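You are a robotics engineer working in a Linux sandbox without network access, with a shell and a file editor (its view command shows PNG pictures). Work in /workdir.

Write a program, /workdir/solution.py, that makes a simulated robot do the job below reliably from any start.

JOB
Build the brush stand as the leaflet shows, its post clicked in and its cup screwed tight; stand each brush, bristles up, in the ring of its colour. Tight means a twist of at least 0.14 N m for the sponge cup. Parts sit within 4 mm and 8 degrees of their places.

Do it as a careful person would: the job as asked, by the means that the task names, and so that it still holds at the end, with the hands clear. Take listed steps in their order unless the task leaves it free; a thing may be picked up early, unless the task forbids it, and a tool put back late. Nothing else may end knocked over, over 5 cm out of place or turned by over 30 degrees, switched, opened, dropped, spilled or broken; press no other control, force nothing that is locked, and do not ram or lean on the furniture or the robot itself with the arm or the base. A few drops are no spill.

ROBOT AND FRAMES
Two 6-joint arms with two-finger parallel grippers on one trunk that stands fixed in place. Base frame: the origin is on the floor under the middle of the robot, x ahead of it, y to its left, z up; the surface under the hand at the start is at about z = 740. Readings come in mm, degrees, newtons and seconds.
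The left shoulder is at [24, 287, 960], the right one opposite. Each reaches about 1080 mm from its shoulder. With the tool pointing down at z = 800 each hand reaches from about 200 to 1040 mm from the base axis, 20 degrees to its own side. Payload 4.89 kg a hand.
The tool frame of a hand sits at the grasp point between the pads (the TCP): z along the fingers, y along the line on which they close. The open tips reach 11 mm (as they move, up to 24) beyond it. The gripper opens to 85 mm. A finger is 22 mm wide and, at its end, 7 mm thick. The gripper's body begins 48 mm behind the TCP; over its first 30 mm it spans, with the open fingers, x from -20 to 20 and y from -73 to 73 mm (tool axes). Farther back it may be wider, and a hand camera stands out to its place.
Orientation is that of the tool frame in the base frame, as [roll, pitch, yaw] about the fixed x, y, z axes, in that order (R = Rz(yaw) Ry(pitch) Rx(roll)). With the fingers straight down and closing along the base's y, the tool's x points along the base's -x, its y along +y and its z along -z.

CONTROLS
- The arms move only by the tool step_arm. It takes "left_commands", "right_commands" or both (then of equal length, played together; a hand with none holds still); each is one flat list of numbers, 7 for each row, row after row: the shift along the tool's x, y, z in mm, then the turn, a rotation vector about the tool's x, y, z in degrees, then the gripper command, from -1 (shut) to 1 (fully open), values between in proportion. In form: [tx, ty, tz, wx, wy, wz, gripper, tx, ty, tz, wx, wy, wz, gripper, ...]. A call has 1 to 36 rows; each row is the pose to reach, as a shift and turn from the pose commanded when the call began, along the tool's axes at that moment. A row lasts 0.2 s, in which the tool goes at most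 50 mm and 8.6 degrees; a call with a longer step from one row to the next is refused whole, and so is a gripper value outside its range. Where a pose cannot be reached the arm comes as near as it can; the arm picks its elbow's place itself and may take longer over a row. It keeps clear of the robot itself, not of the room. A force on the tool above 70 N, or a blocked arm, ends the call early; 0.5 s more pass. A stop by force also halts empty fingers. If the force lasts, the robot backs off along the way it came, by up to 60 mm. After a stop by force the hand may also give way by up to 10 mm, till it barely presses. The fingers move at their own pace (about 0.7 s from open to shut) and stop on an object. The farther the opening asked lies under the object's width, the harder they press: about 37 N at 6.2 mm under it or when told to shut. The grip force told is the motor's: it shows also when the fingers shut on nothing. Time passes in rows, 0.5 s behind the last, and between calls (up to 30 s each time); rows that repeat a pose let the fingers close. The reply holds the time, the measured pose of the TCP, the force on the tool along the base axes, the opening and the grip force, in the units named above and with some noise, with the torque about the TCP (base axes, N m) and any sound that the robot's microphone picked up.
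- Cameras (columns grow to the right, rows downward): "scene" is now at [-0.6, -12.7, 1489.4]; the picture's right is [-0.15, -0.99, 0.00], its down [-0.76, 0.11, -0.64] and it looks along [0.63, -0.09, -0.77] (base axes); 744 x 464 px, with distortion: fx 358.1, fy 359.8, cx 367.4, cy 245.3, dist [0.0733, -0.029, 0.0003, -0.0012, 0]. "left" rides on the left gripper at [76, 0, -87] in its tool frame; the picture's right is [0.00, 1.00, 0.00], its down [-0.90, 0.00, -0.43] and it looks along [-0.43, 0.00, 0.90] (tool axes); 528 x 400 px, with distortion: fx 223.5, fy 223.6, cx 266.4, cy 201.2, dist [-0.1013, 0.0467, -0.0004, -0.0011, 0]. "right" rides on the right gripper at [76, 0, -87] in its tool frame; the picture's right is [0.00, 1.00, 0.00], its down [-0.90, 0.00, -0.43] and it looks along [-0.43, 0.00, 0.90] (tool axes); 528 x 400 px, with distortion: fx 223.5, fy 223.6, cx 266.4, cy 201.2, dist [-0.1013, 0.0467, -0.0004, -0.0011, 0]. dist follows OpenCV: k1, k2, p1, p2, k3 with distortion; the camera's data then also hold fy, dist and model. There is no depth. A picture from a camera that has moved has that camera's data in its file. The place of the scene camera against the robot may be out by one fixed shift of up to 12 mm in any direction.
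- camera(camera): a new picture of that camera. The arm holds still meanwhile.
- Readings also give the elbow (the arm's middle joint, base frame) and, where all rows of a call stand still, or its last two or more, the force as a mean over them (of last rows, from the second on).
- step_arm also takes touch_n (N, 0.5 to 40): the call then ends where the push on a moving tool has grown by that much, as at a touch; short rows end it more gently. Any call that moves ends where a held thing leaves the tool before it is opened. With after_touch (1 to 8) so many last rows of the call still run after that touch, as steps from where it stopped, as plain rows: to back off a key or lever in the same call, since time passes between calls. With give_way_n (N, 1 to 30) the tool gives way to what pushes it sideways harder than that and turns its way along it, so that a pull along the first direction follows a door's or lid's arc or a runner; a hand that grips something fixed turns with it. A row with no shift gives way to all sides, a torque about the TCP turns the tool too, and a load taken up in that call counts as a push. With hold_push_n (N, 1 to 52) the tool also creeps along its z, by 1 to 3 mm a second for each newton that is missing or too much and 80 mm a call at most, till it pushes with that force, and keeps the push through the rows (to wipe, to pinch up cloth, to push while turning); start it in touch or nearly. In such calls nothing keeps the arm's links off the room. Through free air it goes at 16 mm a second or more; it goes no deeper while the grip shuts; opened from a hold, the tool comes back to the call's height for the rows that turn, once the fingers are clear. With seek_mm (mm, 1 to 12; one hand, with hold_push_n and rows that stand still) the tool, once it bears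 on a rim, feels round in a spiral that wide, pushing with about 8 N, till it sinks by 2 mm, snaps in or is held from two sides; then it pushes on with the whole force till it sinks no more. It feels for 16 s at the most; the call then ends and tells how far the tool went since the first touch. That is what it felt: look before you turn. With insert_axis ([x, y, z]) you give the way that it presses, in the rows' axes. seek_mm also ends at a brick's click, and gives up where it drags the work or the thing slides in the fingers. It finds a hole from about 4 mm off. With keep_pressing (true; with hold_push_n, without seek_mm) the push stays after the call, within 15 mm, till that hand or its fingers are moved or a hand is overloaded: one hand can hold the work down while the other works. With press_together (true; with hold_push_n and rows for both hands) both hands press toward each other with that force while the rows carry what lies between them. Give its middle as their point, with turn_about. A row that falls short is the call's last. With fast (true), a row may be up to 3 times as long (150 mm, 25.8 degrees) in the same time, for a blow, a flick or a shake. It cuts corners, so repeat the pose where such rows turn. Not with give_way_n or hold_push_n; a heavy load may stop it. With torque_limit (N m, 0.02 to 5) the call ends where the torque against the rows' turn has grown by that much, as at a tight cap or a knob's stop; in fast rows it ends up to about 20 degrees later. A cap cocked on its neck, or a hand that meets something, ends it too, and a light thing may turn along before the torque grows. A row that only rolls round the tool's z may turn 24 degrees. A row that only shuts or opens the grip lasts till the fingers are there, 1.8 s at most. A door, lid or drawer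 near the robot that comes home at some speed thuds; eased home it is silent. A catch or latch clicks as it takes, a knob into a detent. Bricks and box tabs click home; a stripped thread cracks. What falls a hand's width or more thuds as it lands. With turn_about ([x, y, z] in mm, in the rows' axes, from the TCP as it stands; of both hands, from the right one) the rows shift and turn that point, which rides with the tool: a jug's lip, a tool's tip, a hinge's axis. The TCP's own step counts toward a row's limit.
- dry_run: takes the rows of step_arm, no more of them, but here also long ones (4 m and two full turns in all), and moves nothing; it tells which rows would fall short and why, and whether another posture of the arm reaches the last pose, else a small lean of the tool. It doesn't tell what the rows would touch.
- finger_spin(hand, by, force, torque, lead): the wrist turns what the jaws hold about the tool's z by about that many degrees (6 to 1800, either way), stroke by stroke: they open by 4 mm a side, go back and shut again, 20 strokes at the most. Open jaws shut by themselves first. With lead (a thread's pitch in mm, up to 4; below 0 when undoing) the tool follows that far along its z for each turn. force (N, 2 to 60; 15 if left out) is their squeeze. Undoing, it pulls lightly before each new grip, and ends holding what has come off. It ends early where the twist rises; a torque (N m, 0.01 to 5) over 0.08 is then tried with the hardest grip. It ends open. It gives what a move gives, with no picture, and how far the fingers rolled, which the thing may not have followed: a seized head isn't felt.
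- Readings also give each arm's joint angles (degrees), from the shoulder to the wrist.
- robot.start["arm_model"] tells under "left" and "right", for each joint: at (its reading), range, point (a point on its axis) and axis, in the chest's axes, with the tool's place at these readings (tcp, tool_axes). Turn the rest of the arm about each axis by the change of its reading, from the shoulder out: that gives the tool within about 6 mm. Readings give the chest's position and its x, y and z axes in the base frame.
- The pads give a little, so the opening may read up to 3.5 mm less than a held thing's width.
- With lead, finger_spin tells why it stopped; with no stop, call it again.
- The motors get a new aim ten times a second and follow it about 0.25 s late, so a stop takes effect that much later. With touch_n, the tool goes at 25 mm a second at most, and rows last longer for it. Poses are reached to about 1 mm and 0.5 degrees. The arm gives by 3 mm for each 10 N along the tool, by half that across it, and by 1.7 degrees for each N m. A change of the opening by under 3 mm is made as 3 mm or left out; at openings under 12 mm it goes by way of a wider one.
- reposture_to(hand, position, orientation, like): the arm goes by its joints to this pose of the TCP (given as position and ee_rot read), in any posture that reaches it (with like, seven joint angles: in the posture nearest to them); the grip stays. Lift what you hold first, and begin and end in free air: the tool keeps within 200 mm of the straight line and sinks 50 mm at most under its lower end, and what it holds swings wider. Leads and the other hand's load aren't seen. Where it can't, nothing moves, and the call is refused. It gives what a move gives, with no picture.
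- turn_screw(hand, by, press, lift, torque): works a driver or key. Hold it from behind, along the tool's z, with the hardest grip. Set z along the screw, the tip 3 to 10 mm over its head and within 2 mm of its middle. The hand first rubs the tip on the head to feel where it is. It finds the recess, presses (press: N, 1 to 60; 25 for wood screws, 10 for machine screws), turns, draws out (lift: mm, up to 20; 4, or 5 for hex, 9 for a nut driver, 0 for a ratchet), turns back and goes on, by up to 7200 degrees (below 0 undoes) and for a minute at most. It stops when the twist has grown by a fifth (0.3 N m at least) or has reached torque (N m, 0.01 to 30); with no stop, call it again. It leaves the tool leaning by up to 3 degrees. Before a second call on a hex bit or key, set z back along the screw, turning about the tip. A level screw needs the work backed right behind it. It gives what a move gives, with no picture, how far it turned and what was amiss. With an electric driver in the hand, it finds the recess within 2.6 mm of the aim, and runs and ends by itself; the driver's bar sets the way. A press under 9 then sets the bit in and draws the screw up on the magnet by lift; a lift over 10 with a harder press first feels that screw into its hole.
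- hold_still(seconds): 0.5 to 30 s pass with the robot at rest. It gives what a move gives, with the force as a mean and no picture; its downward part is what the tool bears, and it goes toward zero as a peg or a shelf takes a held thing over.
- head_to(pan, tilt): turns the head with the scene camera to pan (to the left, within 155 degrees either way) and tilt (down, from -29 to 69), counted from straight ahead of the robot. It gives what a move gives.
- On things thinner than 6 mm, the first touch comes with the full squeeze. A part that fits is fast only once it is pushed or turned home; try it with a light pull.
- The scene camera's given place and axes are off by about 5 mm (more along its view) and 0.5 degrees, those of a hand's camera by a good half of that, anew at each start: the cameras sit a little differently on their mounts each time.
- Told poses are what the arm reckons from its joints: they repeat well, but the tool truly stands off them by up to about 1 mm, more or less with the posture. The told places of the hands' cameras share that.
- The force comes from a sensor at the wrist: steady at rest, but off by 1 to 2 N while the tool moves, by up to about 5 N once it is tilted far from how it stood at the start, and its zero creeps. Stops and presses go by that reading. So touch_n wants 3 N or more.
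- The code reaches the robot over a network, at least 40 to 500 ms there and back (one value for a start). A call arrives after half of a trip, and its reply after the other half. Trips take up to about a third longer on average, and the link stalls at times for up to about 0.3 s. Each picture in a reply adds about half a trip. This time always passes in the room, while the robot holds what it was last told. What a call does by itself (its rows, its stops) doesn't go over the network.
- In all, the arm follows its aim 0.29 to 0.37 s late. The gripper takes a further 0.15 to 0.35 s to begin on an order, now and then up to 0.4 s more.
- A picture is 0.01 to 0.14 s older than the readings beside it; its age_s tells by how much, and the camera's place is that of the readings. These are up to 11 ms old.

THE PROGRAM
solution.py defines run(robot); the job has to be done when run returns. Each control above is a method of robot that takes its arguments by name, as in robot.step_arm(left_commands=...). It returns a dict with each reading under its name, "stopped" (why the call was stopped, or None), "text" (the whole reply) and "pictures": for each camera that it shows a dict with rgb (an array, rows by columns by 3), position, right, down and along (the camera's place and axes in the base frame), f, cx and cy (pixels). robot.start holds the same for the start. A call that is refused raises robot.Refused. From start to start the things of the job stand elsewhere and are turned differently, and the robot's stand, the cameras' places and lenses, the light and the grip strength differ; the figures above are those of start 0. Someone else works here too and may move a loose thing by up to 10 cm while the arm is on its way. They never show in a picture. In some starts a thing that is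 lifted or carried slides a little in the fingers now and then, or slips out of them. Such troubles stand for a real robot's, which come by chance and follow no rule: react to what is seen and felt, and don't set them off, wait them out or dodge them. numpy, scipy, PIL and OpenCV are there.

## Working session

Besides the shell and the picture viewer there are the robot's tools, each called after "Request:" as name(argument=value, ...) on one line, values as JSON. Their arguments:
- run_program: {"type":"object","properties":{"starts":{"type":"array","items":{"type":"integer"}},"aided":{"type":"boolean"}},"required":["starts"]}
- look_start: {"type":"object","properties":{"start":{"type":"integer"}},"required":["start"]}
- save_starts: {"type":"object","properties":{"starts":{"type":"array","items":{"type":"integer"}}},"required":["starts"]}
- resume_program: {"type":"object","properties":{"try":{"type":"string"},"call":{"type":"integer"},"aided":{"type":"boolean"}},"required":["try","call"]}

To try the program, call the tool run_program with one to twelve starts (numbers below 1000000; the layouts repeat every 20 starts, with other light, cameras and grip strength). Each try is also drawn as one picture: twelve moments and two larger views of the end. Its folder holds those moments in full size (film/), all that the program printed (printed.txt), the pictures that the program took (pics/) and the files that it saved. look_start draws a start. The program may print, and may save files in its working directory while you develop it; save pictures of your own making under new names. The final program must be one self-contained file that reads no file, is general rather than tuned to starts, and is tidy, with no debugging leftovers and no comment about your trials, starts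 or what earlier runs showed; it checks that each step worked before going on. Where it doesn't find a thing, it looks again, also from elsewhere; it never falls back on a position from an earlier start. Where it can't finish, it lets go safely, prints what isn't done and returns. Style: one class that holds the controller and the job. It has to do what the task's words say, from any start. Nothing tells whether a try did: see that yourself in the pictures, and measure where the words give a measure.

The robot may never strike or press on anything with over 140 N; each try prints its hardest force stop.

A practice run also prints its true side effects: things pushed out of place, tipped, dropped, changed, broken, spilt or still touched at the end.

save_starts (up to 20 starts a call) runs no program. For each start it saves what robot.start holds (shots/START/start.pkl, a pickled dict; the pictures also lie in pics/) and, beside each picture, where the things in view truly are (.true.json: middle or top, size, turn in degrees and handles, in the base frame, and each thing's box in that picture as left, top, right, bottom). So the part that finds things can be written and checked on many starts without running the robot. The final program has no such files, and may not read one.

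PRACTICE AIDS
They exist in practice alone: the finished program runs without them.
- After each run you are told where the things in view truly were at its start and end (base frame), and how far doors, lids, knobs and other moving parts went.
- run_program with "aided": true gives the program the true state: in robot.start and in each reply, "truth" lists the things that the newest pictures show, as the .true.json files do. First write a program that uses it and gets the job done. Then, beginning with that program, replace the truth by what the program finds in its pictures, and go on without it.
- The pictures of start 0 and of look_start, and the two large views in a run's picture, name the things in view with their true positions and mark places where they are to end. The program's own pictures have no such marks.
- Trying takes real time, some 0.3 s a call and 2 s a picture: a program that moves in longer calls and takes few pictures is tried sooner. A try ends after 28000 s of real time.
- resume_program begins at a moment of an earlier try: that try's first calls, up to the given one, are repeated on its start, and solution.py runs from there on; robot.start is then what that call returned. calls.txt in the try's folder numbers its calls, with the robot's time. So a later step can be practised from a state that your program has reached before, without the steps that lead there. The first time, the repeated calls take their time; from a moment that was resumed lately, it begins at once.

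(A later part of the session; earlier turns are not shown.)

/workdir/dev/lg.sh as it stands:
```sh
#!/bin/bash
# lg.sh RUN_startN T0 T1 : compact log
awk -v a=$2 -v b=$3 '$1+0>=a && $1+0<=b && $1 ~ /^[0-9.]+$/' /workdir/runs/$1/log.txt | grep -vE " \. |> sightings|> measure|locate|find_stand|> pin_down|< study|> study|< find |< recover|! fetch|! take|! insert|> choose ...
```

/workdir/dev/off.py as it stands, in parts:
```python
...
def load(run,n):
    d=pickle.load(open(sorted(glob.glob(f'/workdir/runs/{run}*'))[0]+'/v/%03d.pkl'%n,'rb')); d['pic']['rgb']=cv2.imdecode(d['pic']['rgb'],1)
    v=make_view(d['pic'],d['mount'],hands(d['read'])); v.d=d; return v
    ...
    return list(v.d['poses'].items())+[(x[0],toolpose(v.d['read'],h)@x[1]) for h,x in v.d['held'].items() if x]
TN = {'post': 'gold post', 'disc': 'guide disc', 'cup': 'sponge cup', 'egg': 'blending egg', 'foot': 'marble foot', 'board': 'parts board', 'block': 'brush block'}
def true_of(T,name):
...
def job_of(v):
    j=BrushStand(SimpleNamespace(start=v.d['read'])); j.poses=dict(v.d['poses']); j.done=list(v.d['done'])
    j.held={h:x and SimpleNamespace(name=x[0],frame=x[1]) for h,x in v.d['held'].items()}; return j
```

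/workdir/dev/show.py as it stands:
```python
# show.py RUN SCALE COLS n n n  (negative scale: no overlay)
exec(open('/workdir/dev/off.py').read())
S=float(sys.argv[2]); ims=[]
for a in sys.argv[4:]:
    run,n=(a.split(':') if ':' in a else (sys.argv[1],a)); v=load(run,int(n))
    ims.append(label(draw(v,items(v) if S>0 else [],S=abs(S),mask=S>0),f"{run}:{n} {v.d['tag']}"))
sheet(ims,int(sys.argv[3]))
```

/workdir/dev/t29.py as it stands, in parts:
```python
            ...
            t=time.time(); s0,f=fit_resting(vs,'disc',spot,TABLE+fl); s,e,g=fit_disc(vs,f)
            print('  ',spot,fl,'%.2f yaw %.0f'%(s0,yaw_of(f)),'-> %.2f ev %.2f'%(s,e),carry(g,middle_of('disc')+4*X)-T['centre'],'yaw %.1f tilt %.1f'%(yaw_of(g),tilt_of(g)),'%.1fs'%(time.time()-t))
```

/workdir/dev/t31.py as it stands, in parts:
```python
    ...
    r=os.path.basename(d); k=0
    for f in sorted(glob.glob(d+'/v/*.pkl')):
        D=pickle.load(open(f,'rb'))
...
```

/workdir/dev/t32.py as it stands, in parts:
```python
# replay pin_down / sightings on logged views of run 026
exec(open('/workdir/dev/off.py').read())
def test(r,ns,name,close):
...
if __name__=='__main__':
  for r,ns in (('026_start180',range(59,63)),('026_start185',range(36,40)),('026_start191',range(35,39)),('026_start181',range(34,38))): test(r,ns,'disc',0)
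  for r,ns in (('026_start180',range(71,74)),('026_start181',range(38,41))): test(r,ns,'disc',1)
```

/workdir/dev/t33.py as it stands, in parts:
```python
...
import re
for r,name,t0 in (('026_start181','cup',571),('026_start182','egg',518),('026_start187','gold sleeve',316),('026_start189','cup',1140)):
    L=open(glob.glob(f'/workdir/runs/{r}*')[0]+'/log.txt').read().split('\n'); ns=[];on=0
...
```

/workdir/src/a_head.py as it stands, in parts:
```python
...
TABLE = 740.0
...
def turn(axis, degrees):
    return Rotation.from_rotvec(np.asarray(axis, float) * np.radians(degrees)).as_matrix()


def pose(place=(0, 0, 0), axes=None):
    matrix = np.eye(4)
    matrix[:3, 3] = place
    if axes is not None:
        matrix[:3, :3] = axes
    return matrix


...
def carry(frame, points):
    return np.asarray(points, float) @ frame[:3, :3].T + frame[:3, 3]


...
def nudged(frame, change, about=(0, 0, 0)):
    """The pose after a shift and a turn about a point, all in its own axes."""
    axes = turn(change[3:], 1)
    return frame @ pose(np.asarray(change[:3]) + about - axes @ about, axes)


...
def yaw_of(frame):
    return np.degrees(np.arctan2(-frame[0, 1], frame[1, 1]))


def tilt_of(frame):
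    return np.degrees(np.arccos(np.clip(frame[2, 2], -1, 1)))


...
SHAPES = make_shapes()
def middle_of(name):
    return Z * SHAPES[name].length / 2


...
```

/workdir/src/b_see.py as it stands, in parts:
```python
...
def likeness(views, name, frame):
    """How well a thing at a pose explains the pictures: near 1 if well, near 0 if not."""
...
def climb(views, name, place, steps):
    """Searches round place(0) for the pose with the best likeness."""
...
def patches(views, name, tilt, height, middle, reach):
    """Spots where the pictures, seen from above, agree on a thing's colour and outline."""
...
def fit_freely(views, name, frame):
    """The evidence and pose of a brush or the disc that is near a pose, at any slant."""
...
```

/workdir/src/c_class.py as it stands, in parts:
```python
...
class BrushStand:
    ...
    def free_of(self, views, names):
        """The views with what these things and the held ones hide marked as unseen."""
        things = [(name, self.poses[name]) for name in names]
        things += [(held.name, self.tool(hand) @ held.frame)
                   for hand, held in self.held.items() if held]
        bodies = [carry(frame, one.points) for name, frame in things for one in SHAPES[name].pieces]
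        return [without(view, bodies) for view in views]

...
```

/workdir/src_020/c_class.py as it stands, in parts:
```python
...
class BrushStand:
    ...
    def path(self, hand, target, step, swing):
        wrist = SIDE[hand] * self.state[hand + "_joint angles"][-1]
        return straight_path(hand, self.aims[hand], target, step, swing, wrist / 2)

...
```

View /workdir/runs/027_start183/film.png

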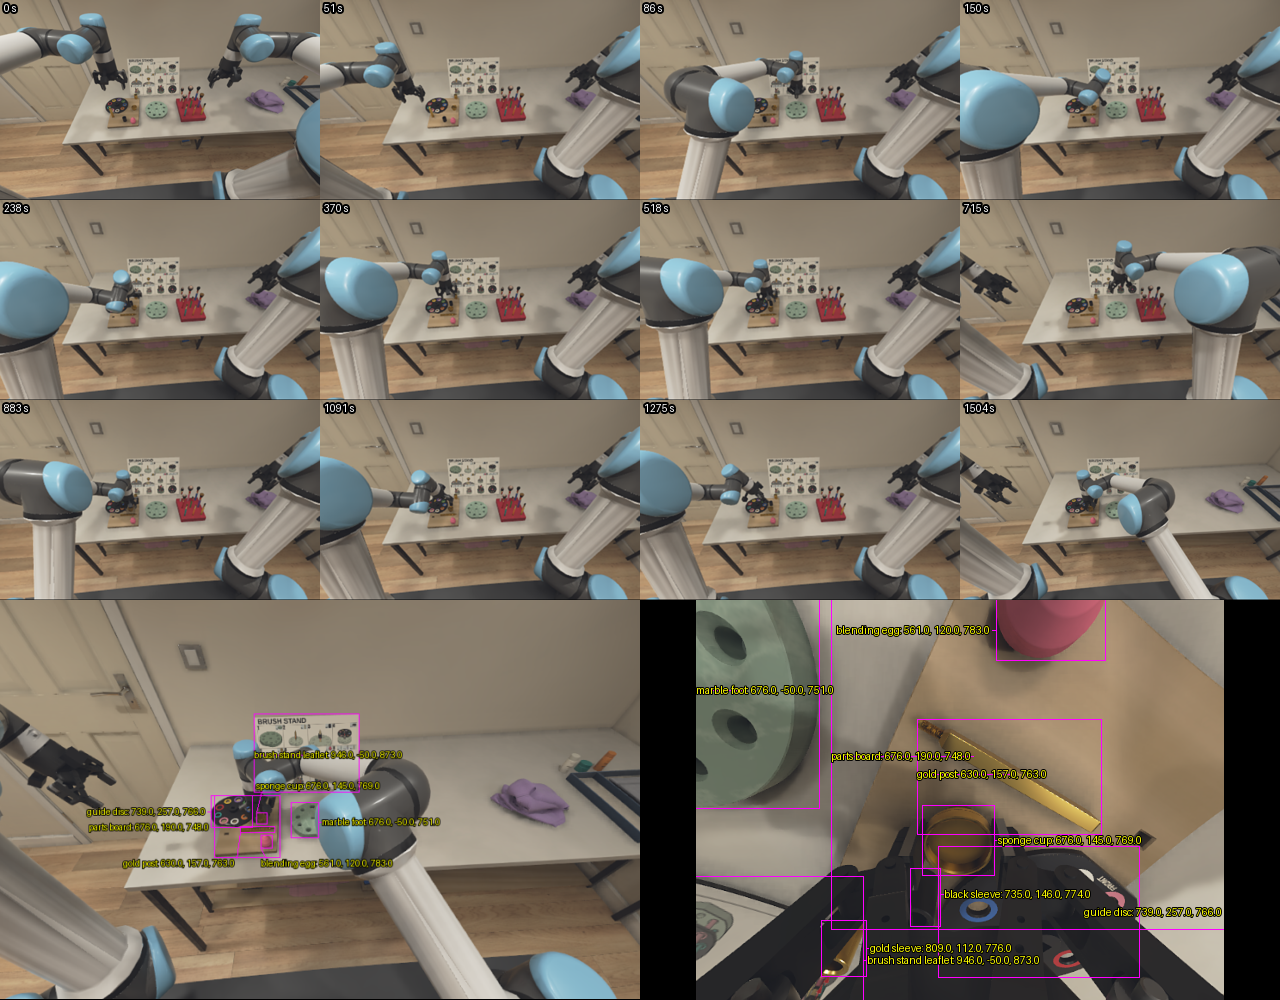

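```bash
cd /workdir && cat > dev/t34.py <<'E'
exec(open('/workdir/dev/off.py').read())
import os
for d in sorted(glob.glob('/workdir/runs/02[0-9]_start*')):
    r=os.path.basename(d); last={}; first=None
    for f in sorted(glob.glob(d+'/v/*.pkl')):
        D=pickle.load(open(f,'rb'))
        if 'egg' in D['done']:
            T=D['truth']
            for k in ('blending egg','sponge cup','guide disc','gold sleeve'):
                if k in T: last[k]=T[k]
            if first is None and 'blending egg' in T: first=(f[-7:-4],T['blending egg']['tilt'])
    if 'blending egg' in last and 'sponge cup' in last:
        e,c=last['blending egg'],last['sponge cup']
        print(r[1:3]+r[9:],first,'off %.1f'%np.linalg.norm(np.subtract(e['centre'],c['centre'])[:2]),'z',e['centre'][2],'tilt',e['tilt'],end=' | ')
E
python3 dev/t34.py
```

```text
20105 ('070', 0) off 0.0 z 905.0 tilt 0 | 20106 ('075', 0) off 1.0 z 904.0 tilt 0 | 20109 ('077', 0) off 1.4 z 905.0 tilt 0 | 20110 ('077', 0) off 1.4 z 905.0 tilt 0 | 20111 ('070', 0) off 0.0 z 905.0 tilt 0 | 20113 ('070', 0) off 1.4 z 905.0 tilt 0 | 20117 ('089', 0) off 1.0 z 905.0 tilt 0 | 21120 ('059', 0) off 1.4 z 905.0 tilt 0 | 21121 ('065', 0) off 1.4 z 905.0 tilt 0 | 21122 ('060', 0) off 1.0 z 905.0 tilt 0 | 21123 ('059', 0) off 1.4 z 905.0 tilt 0 | 21124 ('074', 0) off 1.0 z 905.0 tilt 0 | 21125 ('061', 0) off 1.4 z 904.0 tilt 0 | 21126 ('059', 0) off 1.0 z 905.0 tilt 0 | 21127 ('059', 0) off 1.0 z 905.0 tilt 0 | 21129 ('089', 0) off 1.0 z 905.0 tilt 0 | 21130 ('060', 0) off 1.0 z 905.0 tilt 0 | 21131 ('071', 0) off 1.4 z 905.0 tilt 0 | 23127 ('060', 0) off 1.0 z 905.0 tilt 0 | 23128 ('066', 0) off 1.0 z 905.0 tilt 0 | 23132 ('082', 0) off 1.0 z 904.0 tilt 0 | 23133 ('059', 0) off 1.4 z 905.0 tilt 0 | 23134 ('058', 0) off 1.4 z 904.0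 tilt 0 | 23135 ('059', 10) off 0.0 z 906.0 tilt 10 | 23136 ('059', 0) off 1.0 z 905.0 tilt 0 | 23137 ('066', 0) off 1.4 z 905.0 tilt 0 | 23138 ('070', 0) off 1.4 z 905.0 tilt 0 | 23139 ('060', 0) off 0.0 z 904.0 tilt 0 | 24140 ('059', 0) off 1.4 z 905.0 tilt 0 | 24142 ('060', 0) off 1.0 z 904.0 tilt 0 | 24143 ('059', 0) off 0.0 z 904.0 tilt 0 | 24146 ('059', 0) off 2.0 z 905.0 tilt 0 | 24147 ('060', 0) off 1.0 z 904.0 tilt 0 | 24151 ('059', 0) off 1.4 z 905.0 tilt 0 | 24152 ('059', 0) off 2.2 z 904.0 tilt 0 | 24156 ('059', 0) off 1.0 z 905.0 tilt 0 | 25162 ('059', 0) off 1.4 z 904.0 tilt 0 | 25163 ('059', 0) off 1.4 z 904.0 tilt 0 | 25166 ('059', 0) off 1.0 z 904.0 tilt 0 | 25167 ('059', 0) off 2.0 z 905.0 tilt 0 | 25171 ('059', 0) off 1.0 z 905.0 tilt 0 | 25172 ('059', 0) off 1.4 z 905.0 tilt 0 | 25176 ('059', 0) off 1.0 z 905.0 tilt 0 | 26186 ('083', 0) off 1.4 z 905.0 tilt 0 | 26188 ('095', 0) off 1.0 z 905.0 tilt 0 | 26192 ('095', 0) off 1.4 z 905.0 tilt 0 | 26194 ('083', 0) off 1.0 z 905.0 tilt 0 | 27180 ('147', 0) off 1.0 z 905.0 tilt 0 | 27181 ('110', 53) off 11.2 z 904.0 tilt 53 | 27182 ('089', 0) off 1.4 z 905.0 tilt 0 | 27187 ('141', 0) off 2.2 z 905.0 tilt 0 | 27189 ('134', 0) off 2.2 z 905.0 tilt 0 | 27204 ('095', 0) off 1.0 z 905.0 tilt 0 | 27210 ('095', 0) off 1.4 z 905.0 tilt 0 | 27215 ('089', 0) off 0.0 z 905.0 tilt 0 | 
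```

```bash
cd /workdir && awk '$1>452 && $1<475' runs/023_start135/log.txt | cut -c1-190; echo; awk '$1>682 && $1<700' runs/027_start215/log.txt | cut -c1-190; python3 dev/show.py 023_start135 2 2 58 59 027_start215:88 027_start215:89
```

```text
 455.0    . step l [490.   41.1 944.5] [-97.7   7.    0.2] F [-0.2 -0.7 -0.1] g 27.9 9.9   
 458.1    . step l [565.1 -45.9 944.9] [-30.2  45.1   0.1] F [-0.4  1.2  1.1] g 27.9 8.7   
 459.4    . step l [566.3 -45.7 943.8] [-30.5  44.6  -0.2] F [-0.9  0.8  1.1] g 27.9 9.5   
 459.4    * view 58 left
 459.4    > check_grip left False
 459.4      held [18.1  0.  28.7] [-40.4  -0.  -40.7] egg [572.6 -49.5 937.6] yaw -30.2 tilt 0.2 | err [-1.4  0.5 -1.4] yaw 161.0 tilt 2
 459.4    < check_grip  cpu 0.1
 459.4    > check_stand left
 459.4     > measure disc ['foot', 'post', 'black sleeve', 'gold sleeve', 'cup']
 459.4     < measure True cpu 0.1 
 459.4    < check_stand  cpu 0.1 
 461.2    . step l [567.1 -45.9 938.7] [-30.5  44.6  -0.1] F [-0.9  0.7  1.8] g 27.9 9.6   
 464.8    . step l [566.1 -46.8 927.5] [-30.   44.7  -0.1] F [0.  1.3 1.4] g 27.9 9.4 {'touch_n': 3}  
 466.2    . step l [566.2 -45.7 925.4] [-30.   44.7  -0.1] F [-0.8  0.5  1.5] g 27.9 9.0   
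 467.5    . step l [566.  -46.7 923.2] [-30.   44.7  -0.1] F [-1.   1.1  1.4] g 27.9 9.3   
 469.2    . step l [566.3 -46.3 911.9] [-30.   44.7  -0.2] F [-1.6  1.   1.7] g 27.9 9.9 {'touch_n': 4} stopped in row 5 (left hand): TOUCH 
 469.2   < insert  cpu 0.3
 469.2   > release left
 471.0    . step l [566.3 -46.3 911.9] [-30.   44.7  -0.2] F [-0.6  0.9  1.3] g 63.2 0.0   
 472.9    . step l [526.9 -23.9 958. ] [-30.5  44.7   0.4] F [-0.4  0.9  0.6] g 63.2 0.0   
 472.9   < release  cpu 0.0
 472.9   * view 59 left
 472.9   > measure disc ['foot', 'post', 'black sleeve', 'gold sleeve', 'cup', 'egg']
 472.9   < measure True cpu 0.1 
 472.9   > unseen left ['egg']
 472.9     score [('egg', 0.72)]
 472.9   < unseen [] cpu 0.0
 472.9  < install  cpu 5.1 egg [572.3 -50.  904. ] yaw -0.0 tilt 0.0 | err [ 1.3 -0.  -2. ] yaw 162.0 tilt 10

 684.7    . step l [563.1 -43.8 943.6] [-30.1  44.8  -0.3] F [ 2.   1.5 -0.4] g 27.5 10.7   
 686.0    . step l [564.  -45.1 943.4] [-30.8  45.    0.6] F [ 2.2  1.5 -0.2] g 27.5 10.6   
 686.0    * view 88 left
 686.0    > check_grip left False
 686.0      held [18.4  0.  28.4] [-40.5  -0.  -40.6] egg [570.  -48.6 937.3] yaw -29.9 tilt 0.4 | err [ 0.   0.4 -1.7] yaw 162.0 tilt 2
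 686.0    < check_grip  cpu 0.1
 686.0    > check_stand left
 686.0     > measure disc ['foot', 'post', 'black sleeve', 'gold sleeve', 'cup']
 686.0     < measure True cpu 0.1 
 686.0    < check_stand  cpu 0.1 
 687.9    . step l [564.1 -44.2 939.6] [-29.9  44.8  -0. ] F [2.3 1.2 0.2] g 27.5 10.6   
 691.5    . step l [564.5 -44.2 927.4] [-29.9  44.8  -0. ] F [ 1.6  1.3 -0.1] g 27.5 10.7 {'touch_n': 3}  
 692.8    . step l [564.2 -45.2 925.4] [-30.   44.8   0. ] F [ 2.   1.7 -0.2] g 27.5 10.9   
 694.2    . step l [564.4 -45.  923.5] [-29.9  44.9  -0. ] F [1.9 1.5 0. ] g 27.5 10.6   
 696.1    . step l [563.5 -45.  909.9] [-30.  45.   0.] F [2.4 1.5 0.9] g 26.0 23.2 {'touch_n': 4} stopped in row 6 (left hand): TOUCH 
 696.1   < insert  cpu 0.3
 696.1   > release left
 697.7    . step l [563.4 -45.  909.9] [-30.  45.   0.] F [ 1.7  1.4 -0.6] g 62.7 0.0   
 699.7    . step l [524.  -21.9 955.2] [-30.  45.   0.] F [ 2.1  0.6 -1.6] g 62.7 0.1   
 699.7   < release  cpu 0.0
 699.7   * view 89 left
 699.7   > measure disc ['foot', 'post', 'black sleeve', 'gold sleeve', 'cup', 'egg']
 699.7   < measure True cpu 0.1 
 699.7   > unseen left ['egg']
 699.7     score [('egg', 0.84)]
 699.7   < unseen [] cpu 0.0
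 699.7  < install  cpu 5.5 egg [570.1 -48.2 904. ] yaw 0.2 tilt 0.0 | err [ 0.1  0.8 -1. ] yaw 162.0 tilt 0
```

View /workdir/pics/a.png

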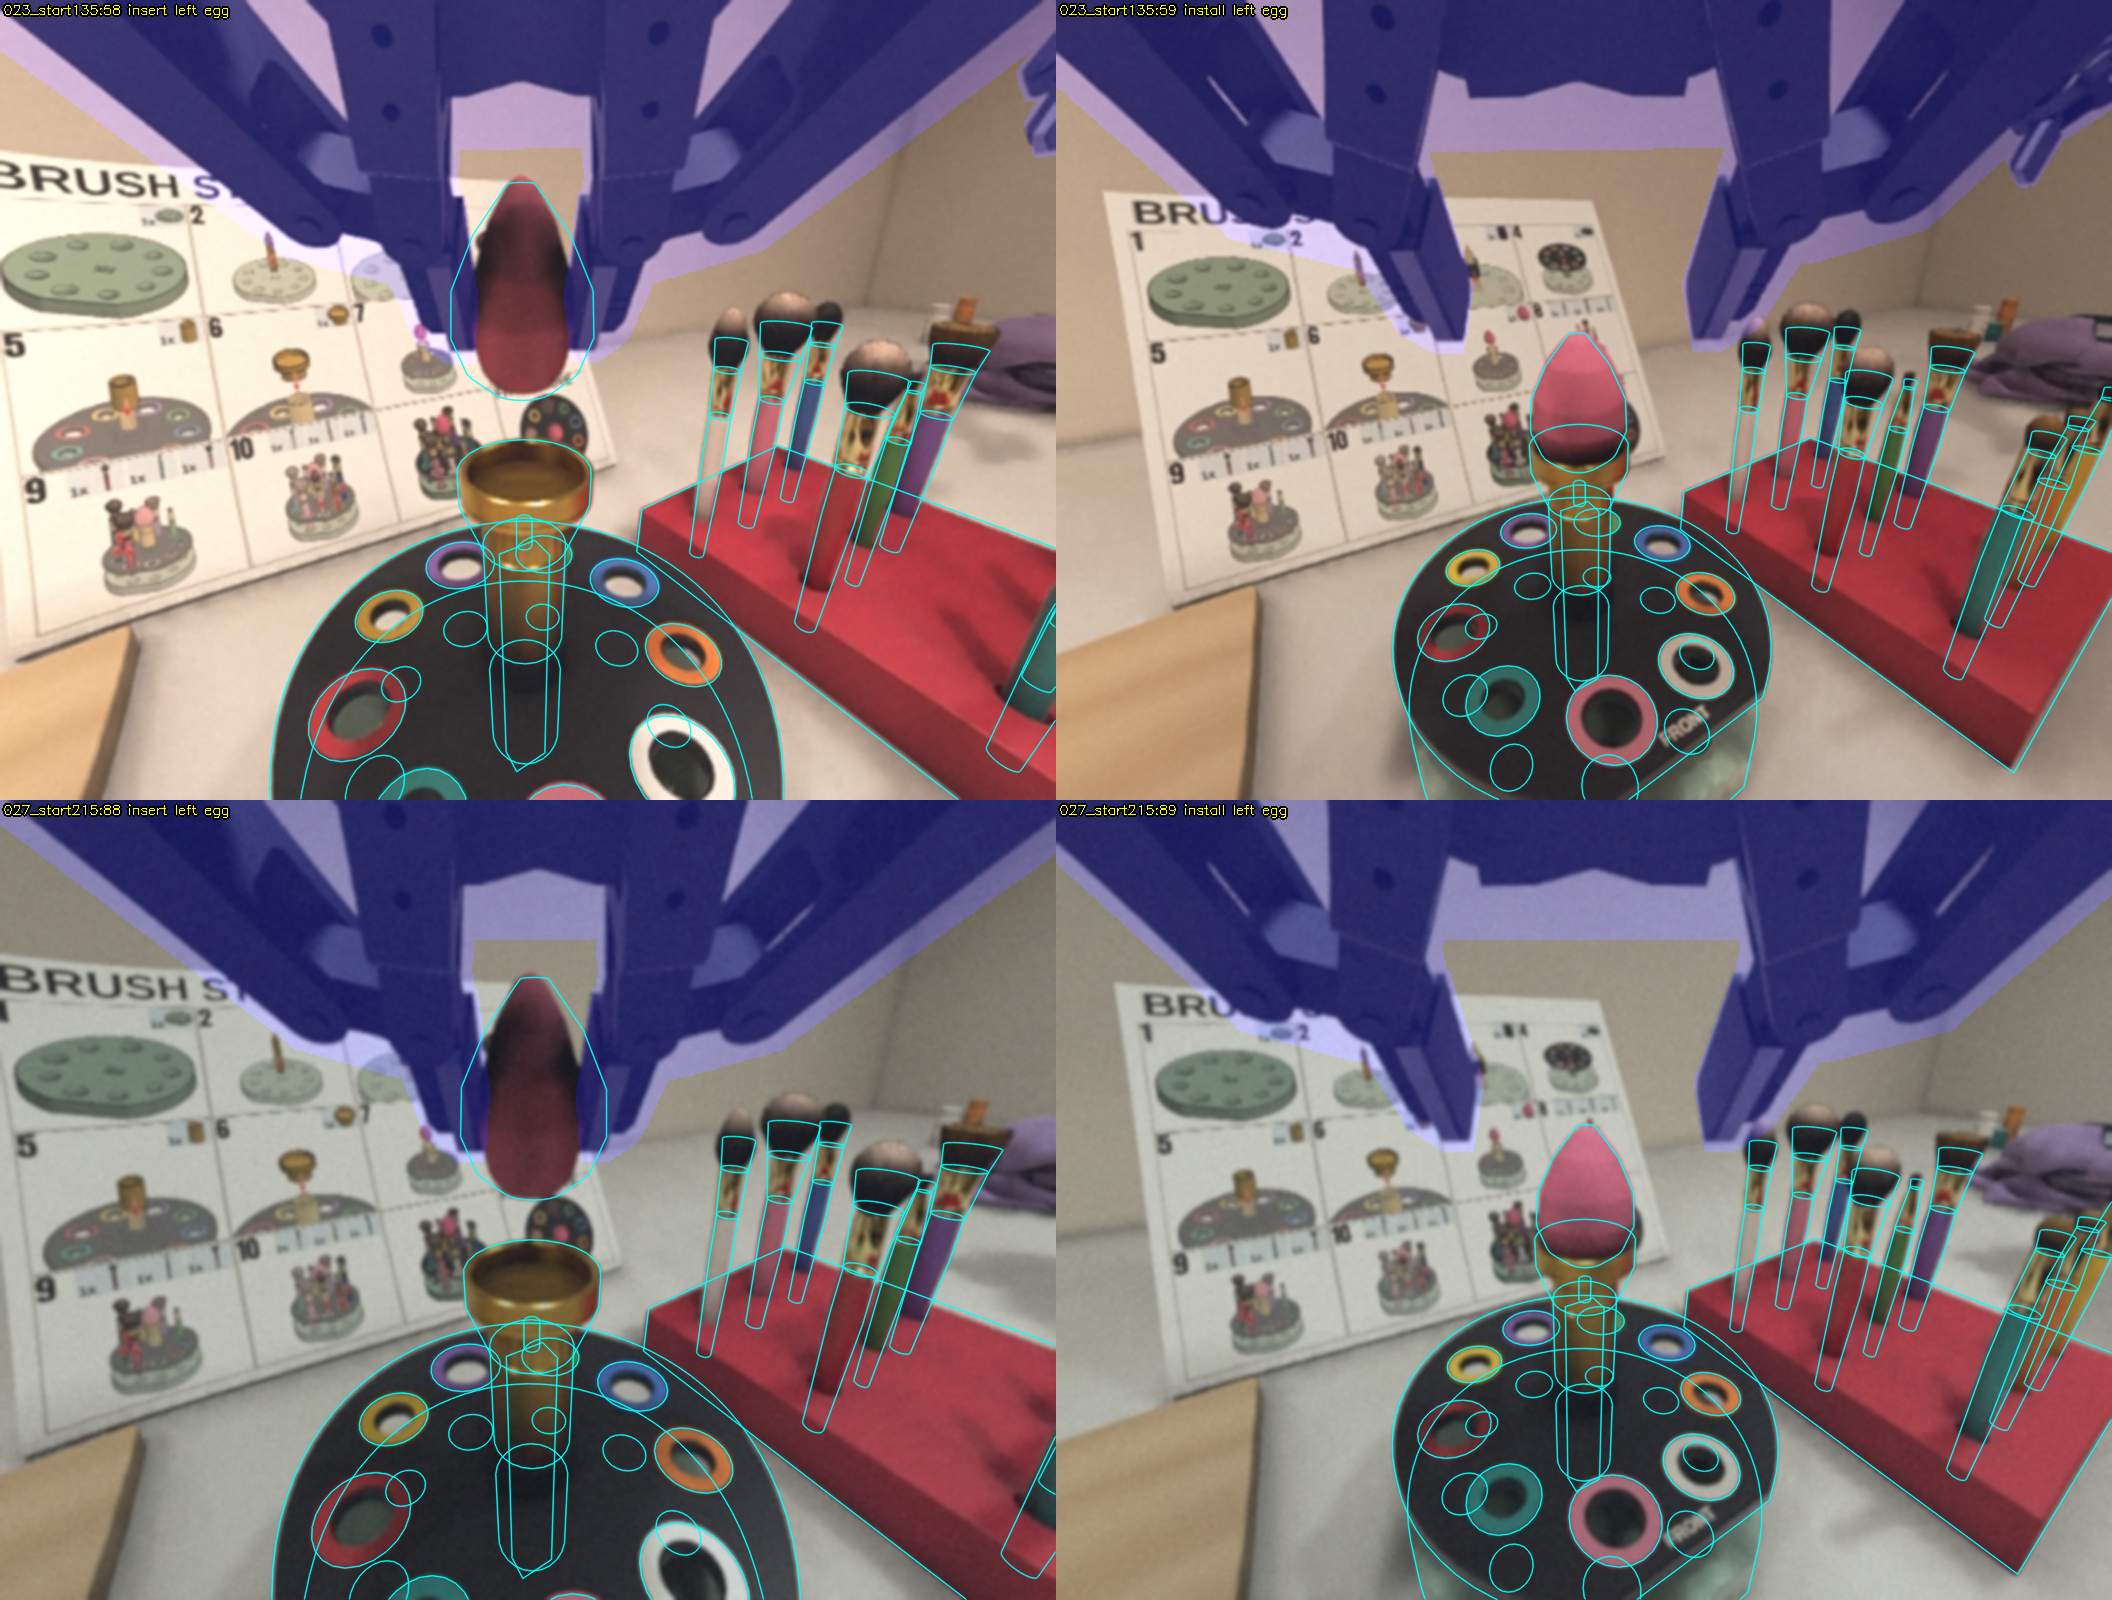

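```bash
cd /workdir && dev/lg.sh 027_start180 300 760 150 | grep -vE "search|find_parts|measure True|\[\(\(" | head -40; echo; grep -h "heard" runs/027_start185/log.txt | cut -c1-200 | head -5; python3 - <<'E'
exec(open('/workdir/dev/off.py').read())
for f in sorted(glob.glob('/workdir/runs/027_start185/v/*.pkl')):
    D=pickle.load(open(f,'rb')); t=D['truth'].get('blending egg')
    if t and int(f[-7:-4])>25: print(f[-7:-4],t['centre'],end=' ')
E
```

```text
v42  307.9 held [23.1 0. 38. ] [-43.3 -0. -37.5] black sleeve [571. -49.8 910.4] yaw -29.9 tilt 1.3 | err [-1. 1.2 0.4] yaw 225.0 tilt 4
 307.9 CORRECTED black sleeve [-1.1 0.6 -0.3] turn 1.5 was err [-0.3 0.8 0.7] yaw 225.0 tilt 4
 327.9 ["left joints allow a turn about the tool's z of: [170.0, -170.0]", 'the left tool went since the first touch: [-1.0, 0.0, -65.0]']
 333.0 < insert 
 333.0 > release left
 336.5 < release 
 336.5 > unseen left ['black sleeve']
 336.5 score [('black sleeve', 0.86)]
 336.5 < unseen [] 
 336.5 < install  black sleeve [571.6 -50. 780. ] yaw -0.0 tilt 0.0 | err [-0.4 -0. 0. ] yaw 226.0 tilt 0
 340.3 > install left disc
v44 v45 v46  351.0 [(1.47, [626, 183, 765], 0), (1.47, [626, 183, 765], 0)]
 351.0 < pin_down True  disc [629.9 182.7 765. ] yaw -0.1 tilt 0.2 | err [-0.1 -0.3 -1. ] yaw 0.0 tilt 0
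 351.0 > take left disc
 370.7 > insert left disc
 375.5 DROP disc tip at [594.1 46.9 892.5]
 377.3 ! install ('the disc left the fingers')
 377.3 > recover left disc False
 415.0 [(1.18, [603, 66, 785], 15), (1.18, [603, 66, 785], 15)]
 415.0 [(0.59, [520, 113, 776], 0), (0.55, [489, 177, 776], 0), (0.54, [491, 180, 770], 89), (0.43, [525, 108, 770], 89)]
 415.0 [(0.9, [494, 177, 770], 0), (0.76, [497, 175, 774], 69), (0.44, [521, 112, 770], 0), (0.43, [523, 109, 774], 69)]
 415.0 [(0.9, [462, 113, 783], 0), (0.77, [462, 106, 773], 114), (0.77, [462, 106, 775], 95), (0.75, [462, 107, 777], 77)]
v56 v57 v58  432.1 [(1.32, [604, 67, 785], 14), (1.32, [604, 67, 785], 14)]
 432.1 < pin_down True  disc [607.6 66.5 784.2] yaw -2.6 tilt 14.8 | err [-0.4 -0.5 -0.8] yaw -3.0 tilt 15
 438.0 > install left disc
v59 v60 v61  450.3 [(1.35, [604, 67, 785], 14), (1.35, [604, 67, 785], 14)]
 450.3 < pin_down True  disc [607.7 66.4 784.2] yaw -2.6 tilt 14.8 | err [-0.3 -0.6 -0.8] yaw -3.0 tilt 15
 450.3 > take left disc
 470.9 > insert left disc
 474.4 ! install ('the disc left the fingers')
 474.4 > recover left disc False
 510.5 []
 510.5 [(0.63, [520, 113, 776], 0), (0.56, [496, 174, 770], 89), (0.54, [489, 177, 776], 0), (0.41, [522, 110, 770], 89), (0.38, [624, 51, 760], 0), (
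 510.5 [(0.9, [494, 177, 770], 0), (0.75, [497, 176, 774], 69), (0.45, [522, 112, 770], 0), (0.43, [522, 109, 774], 69), (0.38, [631, 44, 758], 69), (
 510.5 [(0.9, [462, 113, 783], 0), (0.77, [462, 106, 773], 114), (0.76, [462, 106, 775], 95), (0.75, [462, 107, 777], 77)]
v71  510.5 > unseen left ['disc']
v72 v73 v74  528.7 score [('disc', 0.01)]
 528.7 < unseen ['disc'] 
 531.0 > install left disc
 531.0 > find left disc

 115.7    . step l [522.6 -99.7 836. ] [ 0.1 -0.   0.1] F [ 0.9 -0.5  1.9] g 14.0 33.9 {'touch_n': 20} stopped in row 10 (left hand): TOUCH ['heard: snap']
 236.6    . step l [522.  -98.9 925.2] [-59.9   0.1  -0.2] F [0.9 0.  0.4] g 49.9 0.1   ['heard: thud']
026 [495.0, 58.0, 783.0] 027 [495.0, 58.0, 783.0] 028 [495.0, 58.0, 783.0] 029 [495.0, 58.0, 783.0] 030 [495.0, 58.0, 783.0] 031 [495.0, 58.0, 783.0] 032 [495.0, 58.0, 783.0] 033 [495.0, 58.0, 783.0] 034 [203.0, 61.0, 63.0] 035 [203.0, 61.0, 63.0] 036 [203.0, 61.0, 63.0] 037 [203.0, 61.0, 63.0] 038 [203.0, 61.0, 63.0] 039 [203.0, 61.0, 63.0] 040 [203.0, 61.0, 63.0] 041 [203.0, 61.0, 63.0] 042 [203.0, 61.0, 63.0] 043 [203.0, 61.0, 63.0] 044 [203.0, 61.0, 63.0] 045 [203.0, 61.0, 63.0] 046 [203.0, 61.0, 63.0] 047 [203.0, 61.0, 63.0] 048 [203.0, 61.0, 63.0] 049 [203.0, 61.0, 63.0] 050 [203.0, 61.0, 63.0] 051 [203.0, 61.0, 63.0] 052 [203.0, 61.0, 63.0] 053 [203.0, 61.0, 63.0] 054 [203.0, 61.0, 63.0] 055 [203.0, 61.0, 63.0] 056 [203.0, 61.0, 63.0] 057 [203.0, 61.0, 63.0] 058 [203.0, 61.0, 63.0] 059 [203.0, 61.0, 63.0] 060 [203.0, 61.0, 63.0] 061 [203.0, 61.0, 63.0] 062 [203.0, 61.0, 63.0] 063 [203.0, 61.0, 63.0] 064 [203.0, 61.0, 63.0] 065 [203.0, 61.0, 63.0] 066 [203.0, 61.0, 63.0] 067 [203.0, 61.0, 63.0] 068 [203.0, 61.0, 63.0] 069 [203.0, 61.0, 63.0] 070 [203.0, 61.0, 63.0] 071 [203.0, 61.0, 63.0] 072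 [203.0, 61.0, 63.0] 073 [203.0, 61.0, 63.0] 074 [203.0, 61.0, 63.0] 075 [203.0, 61.0, 63.0] 076 [203.0, 61.0, 63.0] 077 [203.0, 61.0, 63.0] 078 [203.0, 61.0, 63.0] 079 [203.0, 61.0, 63.0] 080 [203.0, 61.0, 63.0] 081 [203.0, 61.0, 63.0] 082 [203.0, 61.0, 63.0] 083 [203.0, 61.0, 63.0] 084 [203.0, 61.0, 63.0] 085 [203.0, 61.0, 63.0] 086 [203.0, 61.0, 63.0] 087 [203.0, 61.0, 63.0] 088 [203.0, 61.0, 63.0] 089 [203.0, 61.0, 63.0] 090 [203.0, 61.0, 63.0] 091 [203.0, 61.0, 63.0] 092 [203.0, 61.0, 63.0] 093 [203.0, 61.0, 63.0] 094 [203.0, 61.0, 63.0] 095 [203.0, 61.0, 63.0] 096 [203.0, 61.0, 63.0] 097 [203.0, 61.0, 63.0] 098 [203.0, 61.0, 63.0] 099 [203.0, 61.0, 63.0] 100 [203.0, 61.0, 63.0] 101 [203.0, 61.0, 63.0] 102 [203.0, 61.0, 63.0] 103 [203.0, 61.0, 63.0] 104 [203.0, 61.0, 63.0] 105 [203.0, 61.0, 63.0] 106 [203.0, 61.0, 63.0] 107 [203.0, 61.0, 63.0] 108 [203.0, 61.0, 63.0] 109 [203.0, 61.0, 63.0] 110 [203.0, 61.0, 63.0] 111 [203.0, 61.0, 63.0] 112 [203.0, 61.0, 63.0] 113 [203.0, 61.0, 63.0] 114 [203.0, 61.0, 63.0] 115 [203.0, 61.0, 63.0] 116 [203.0, 61.0, 63.0] 117 [203.0, 61.0, 63.0] 118 [203.0, 61.0, 63.0] 119 [203.0, 61.0, 63.0] 120 [203.0, 61.0, 63.0] 121 [203.0, 61.0, 63.0] 122 [203.0, 61.0, 63.0] 123 [203.0, 61.0, 63.0] 124 [203.0, 61.0, 63.0] 125 [203.0, 61.0, 63.0] 126 [203.0, 61.0, 63.0] 127 [203.0, 61.0, 63.0] 128 [203.0, 61.0, 63.0] 129 [203.0, 61.0, 63.0] 130 [203.0, 61.0, 63.0] 131 [203.0, 61.0, 63.0] 132 [203.0, 61.0, 63.0] 133 [203.0, 61.0, 63.0] 134 [203.0, 61.0, 63.0] 135 [203.0, 61.0, 63.0] 136 [203.0, 61.0, 63.0] 137 [203.0, 61.0, 63.0] 138 [203.0, 61.0, 63.0] 139 [203.0, 61.0, 63.0] 140 [203.0, 61.0, 63.0] 141 [203.0, 61.0, 63.0] 142 [203.0, 61.0, 63.0] 143 [203.0, 61.0, 63.0] 144 [203.0, 61.0, 63.0] 145 [203.0, 61.0, 63.0] 146 [203.0, 61.0, 63.0] 147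 [203.0, 61.0, 63.0] 148 [203.0, 61.0, 63.0] 149 [203.0, 61.0, 63.0] 150 [203.0, 61.0, 63.0] 151 [203.0, 61.0, 63.0] 152 [203.0, 61.0, 63.0] 153 [203.0, 61.0, 63.0] 154 [203.0, 61.0, 63.0] 155 [203.0, 61.0, 63.0] 156 [203.0, 61.0, 63.0] 157 [203.0, 61.0, 63.0] 158 [203.0, 61.0, 63.0] 159 [203.0, 61.0, 63.0] 160 [203.0, 61.0, 63.0] 161 [203.0, 61.0, 63.0] 162 [203.0, 61.0, 63.0] 163 [203.0, 61.0, 63.0] 164 [203.0, 61.0, 63.0] 165 [203.0, 61.0, 63.0] 166 [203.0, 61.0, 63.0] 167 [203.0, 61.0, 63.0] 168 [203.0, 61.0, 63.0] 169 [203.0, 61.0, 63.0] 170 [203.0, 61.0, 63.0] 171 [203.0, 61.0, 63.0] 172 [203.0, 61.0, 63.0] 173 [203.0, 61.0, 63.0] 174 [203.0, 61.0, 63.0] 175 [203.0, 61.0, 63.0] 176 [203.0, 61.0, 63.0] 177 [203.0, 61.0, 63.0] 178 [203.0, 61.0, 63.0] 179 [203.0, 61.0, 63.0] 180 [203.0, 61.0, 63.0] 181 [203.0, 61.0, 63.0] 182 [203.0, 61.0, 63.0] 183 [203.0, 61.0, 63.0] 184 [203.0, 61.0, 63.0] 185 [203.0, 61.0, 63.0] 186 [203.0, 61.0, 63.0] 187 [203.0, 61.0, 63.0] 188 [203.0, 61.0, 63.0] 189 [203.0, 61.0, 63.0] 190 [203.0, 61.0, 63.0] 191 [203.0, 61.0, 63.0] 192 [203.0, 61.0, 63.0] 193 [203.0, 61.0, 63.0] 194 [203.0, 61.0, 63.0] 195 [203.0, 61.0, 63.0] 196 [203.0, 61.0, 63.0] 197 [203.0, 61.0, 63.0] 198 [203.0, 61.0, 63.0] 199 [203.0, 61.0, 63.0] 200 [203.0, 61.0, 63.0] 201 [203.0, 61.0, 63.0] 202 [203.0, 61.0, 63.0] 203 [203.0, 61.0, 63.0] 
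```

```bash
cd /workdir && cat > dev/t35.py <<'E'
exec(open('/workdir/dev/off.py').read())
import copy
SHAPES['plate']=copy.copy(SHAPES['disc']); SHAPES['plate'].pieces=SHAPES['disc'].pieces[:1]
def fit_disc(views, spot):
    fits=[]
    for tilt,way in [(0,0),*product((25,),range(0,360,90))]:
        frame=pose((spot[0],spot[1],TABLE+16+1.4*tilt),turn(turn(Z,way)@X,tilt))
        for steps in ((10,10,15,12,12),):
            s,frame=climb(views,'plate',lambda v:nudged(frame,np.append(v,0)),steps)
        fits.append((s,frame))
    s,frame=max(fits,key=lambda f:f[0])
    frame=max((frame@pose(axes=turn(Z,yaw)) for yaw in range(0,360,10)),key=lambda f:likeness(views,'disc',f))
    return [round(float(f[0]),2) for f in fits],fit_freely(views,'disc',frame)
for r,ns in (('027_start191',range(35,39)),('027_start180',range(67,71)),('026_start180',range(59,63)),('026_start180',range(71,74)),('026_start185',range(36,40)),('026_start191',range(35,39)),('026_start181',range(34,38)),('026_start181',range(38,41)),('027_start185',range(9,13)),('027_start183',range(9,13))):
    vs=[load(r,n) for n in ns]; j=job_of(vs[0]); T=[v.d['truth'].get('guide disc') for v in vs]; T=[t for t in T if t][0]
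    print(r,[v.d['tag'][:8] for v in vs][::3],T['centre'],T['yaw']+90,T['tilt'])
    vs=j.free_of(vs,[n for n in j.done if n!='disc'])
    for spot in patches(vs,'disc',0,TABLE+35,np.array(T['centre'])+(30,50,0),(300,280))[:2]:
        t=time.time(); s,(e,g)=fit_disc(vs,spot)
        print('  ',spot,s,'ev %.2f'%(e),carry(g,middle_of('disc')+4*X)-T['centre'],'yaw %.1f tilt %.1f'%(yaw_of(g),tilt_of(g)),'%.1fs'%(time.time()-t))
E
python3 dev/t35.py
```

```text
027_start191 ['find_par', 'find_par'] [694.0, 24.0, 804.0] 8.0 42
   [691.09   9.54 775.  ] [0.5, 0.51, 0.36, 0.56, 0.45] ev 1.18 [ 0.26 -0.94  0.73] yaw 8.2 tilt 42.4 1.8s
027_start180 ['find_par', 'find_par'] [594.0, 20.0, 806.0] 17.0 44
   [591.09   5.54 775.  ] [0.4, 0.53, 0.34, 0.65, 0.6] ev 1.20 [-1.05 -0.94 -1.28] yaw 17.6 tilt 43.7 1.7s
026_start180 ['find_par', 'find_par'] [598.0, 44.0, 787.0] -1.0 14
   [595.09  38.91 775.  ] [0.48, 0.41, 0.52, 0.72, 0.59] ev 1.22 [-0.52 -0.24 -1.72] yaw -1.2 tilt 14.2 1.4s
026_start180 ['study le'] [598.0, 44.0, 787.0] -1.0 14
   [595.09  34.23 775.  ] [0.58, 0.45, 0.49, 0.66, 0.66] ev 1.32 [ 0.12 -0.04 -1.39] yaw -1.1 tilt 14.4 1.3s
026_start185 ['find_par', 'find_par'] [551.0, 25.0, 793.0] 26.0 22
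   [538.71  24.6  775.  ] [0.57, 0.53, 0.56, 0.53, 0.5] ev 1.22 [-0.43 -0.12 -0.66] yaw 26.0 tilt 22.3 1.7s
026_start191 ['find_par', 'find_par'] [698.0, 47.0, 771.0] -3.0 3
   [690.4   51.29 775.  ] [0.64, 0.46, 0.47, 0.53, 0.51] ev 1.26 [ 0.09 -0.64 -0.05] yaw -2.9 tilt 3.5 1.8s
026_start181 ['find_par', 'find_par'] [612.0, 254.0, 766.0] -1.0 0
   [599.71 253.6  775.  ] [0.66, 0.48, 0.36, 0.48, 0.51] ev 1.28 [-0.51 -0.22 -1.02] yaw -1.3 tilt 0.9 1.6s
026_start181 ['study le'] [612.0, 254.0, 766.0] -1.0 0
   [604.4 253.6 775. ] [0.64, 0.41, 0.33, 0.42, 0.42] ev 1.39 [-0.25 -0.24 -0.46] yaw -1.3 tilt 0.2 1.3s
027_start185 ['find_par', 'study le'] [593.0, 247.0, 766.0] 76.0 0
   [576.03 241.91 775.  ] [0.66, 0.41, 0.44, 0.59, 0.62] ev 1.29 [-0.18  0.25 -0.98] yaw 76.3 tilt 0.4 1.6s
027_start183 ['find_par', 'study le'] [739.0, 257.0, 766.0] -9.0 0
   [722.03 256.6  775.  ] [0.68, 0.43, 0.42, 0.47, 0.54] ev 1.31 [ 0.11 -1.01 -0.77] yaw -9.2 tilt 0.7 1.6s
```

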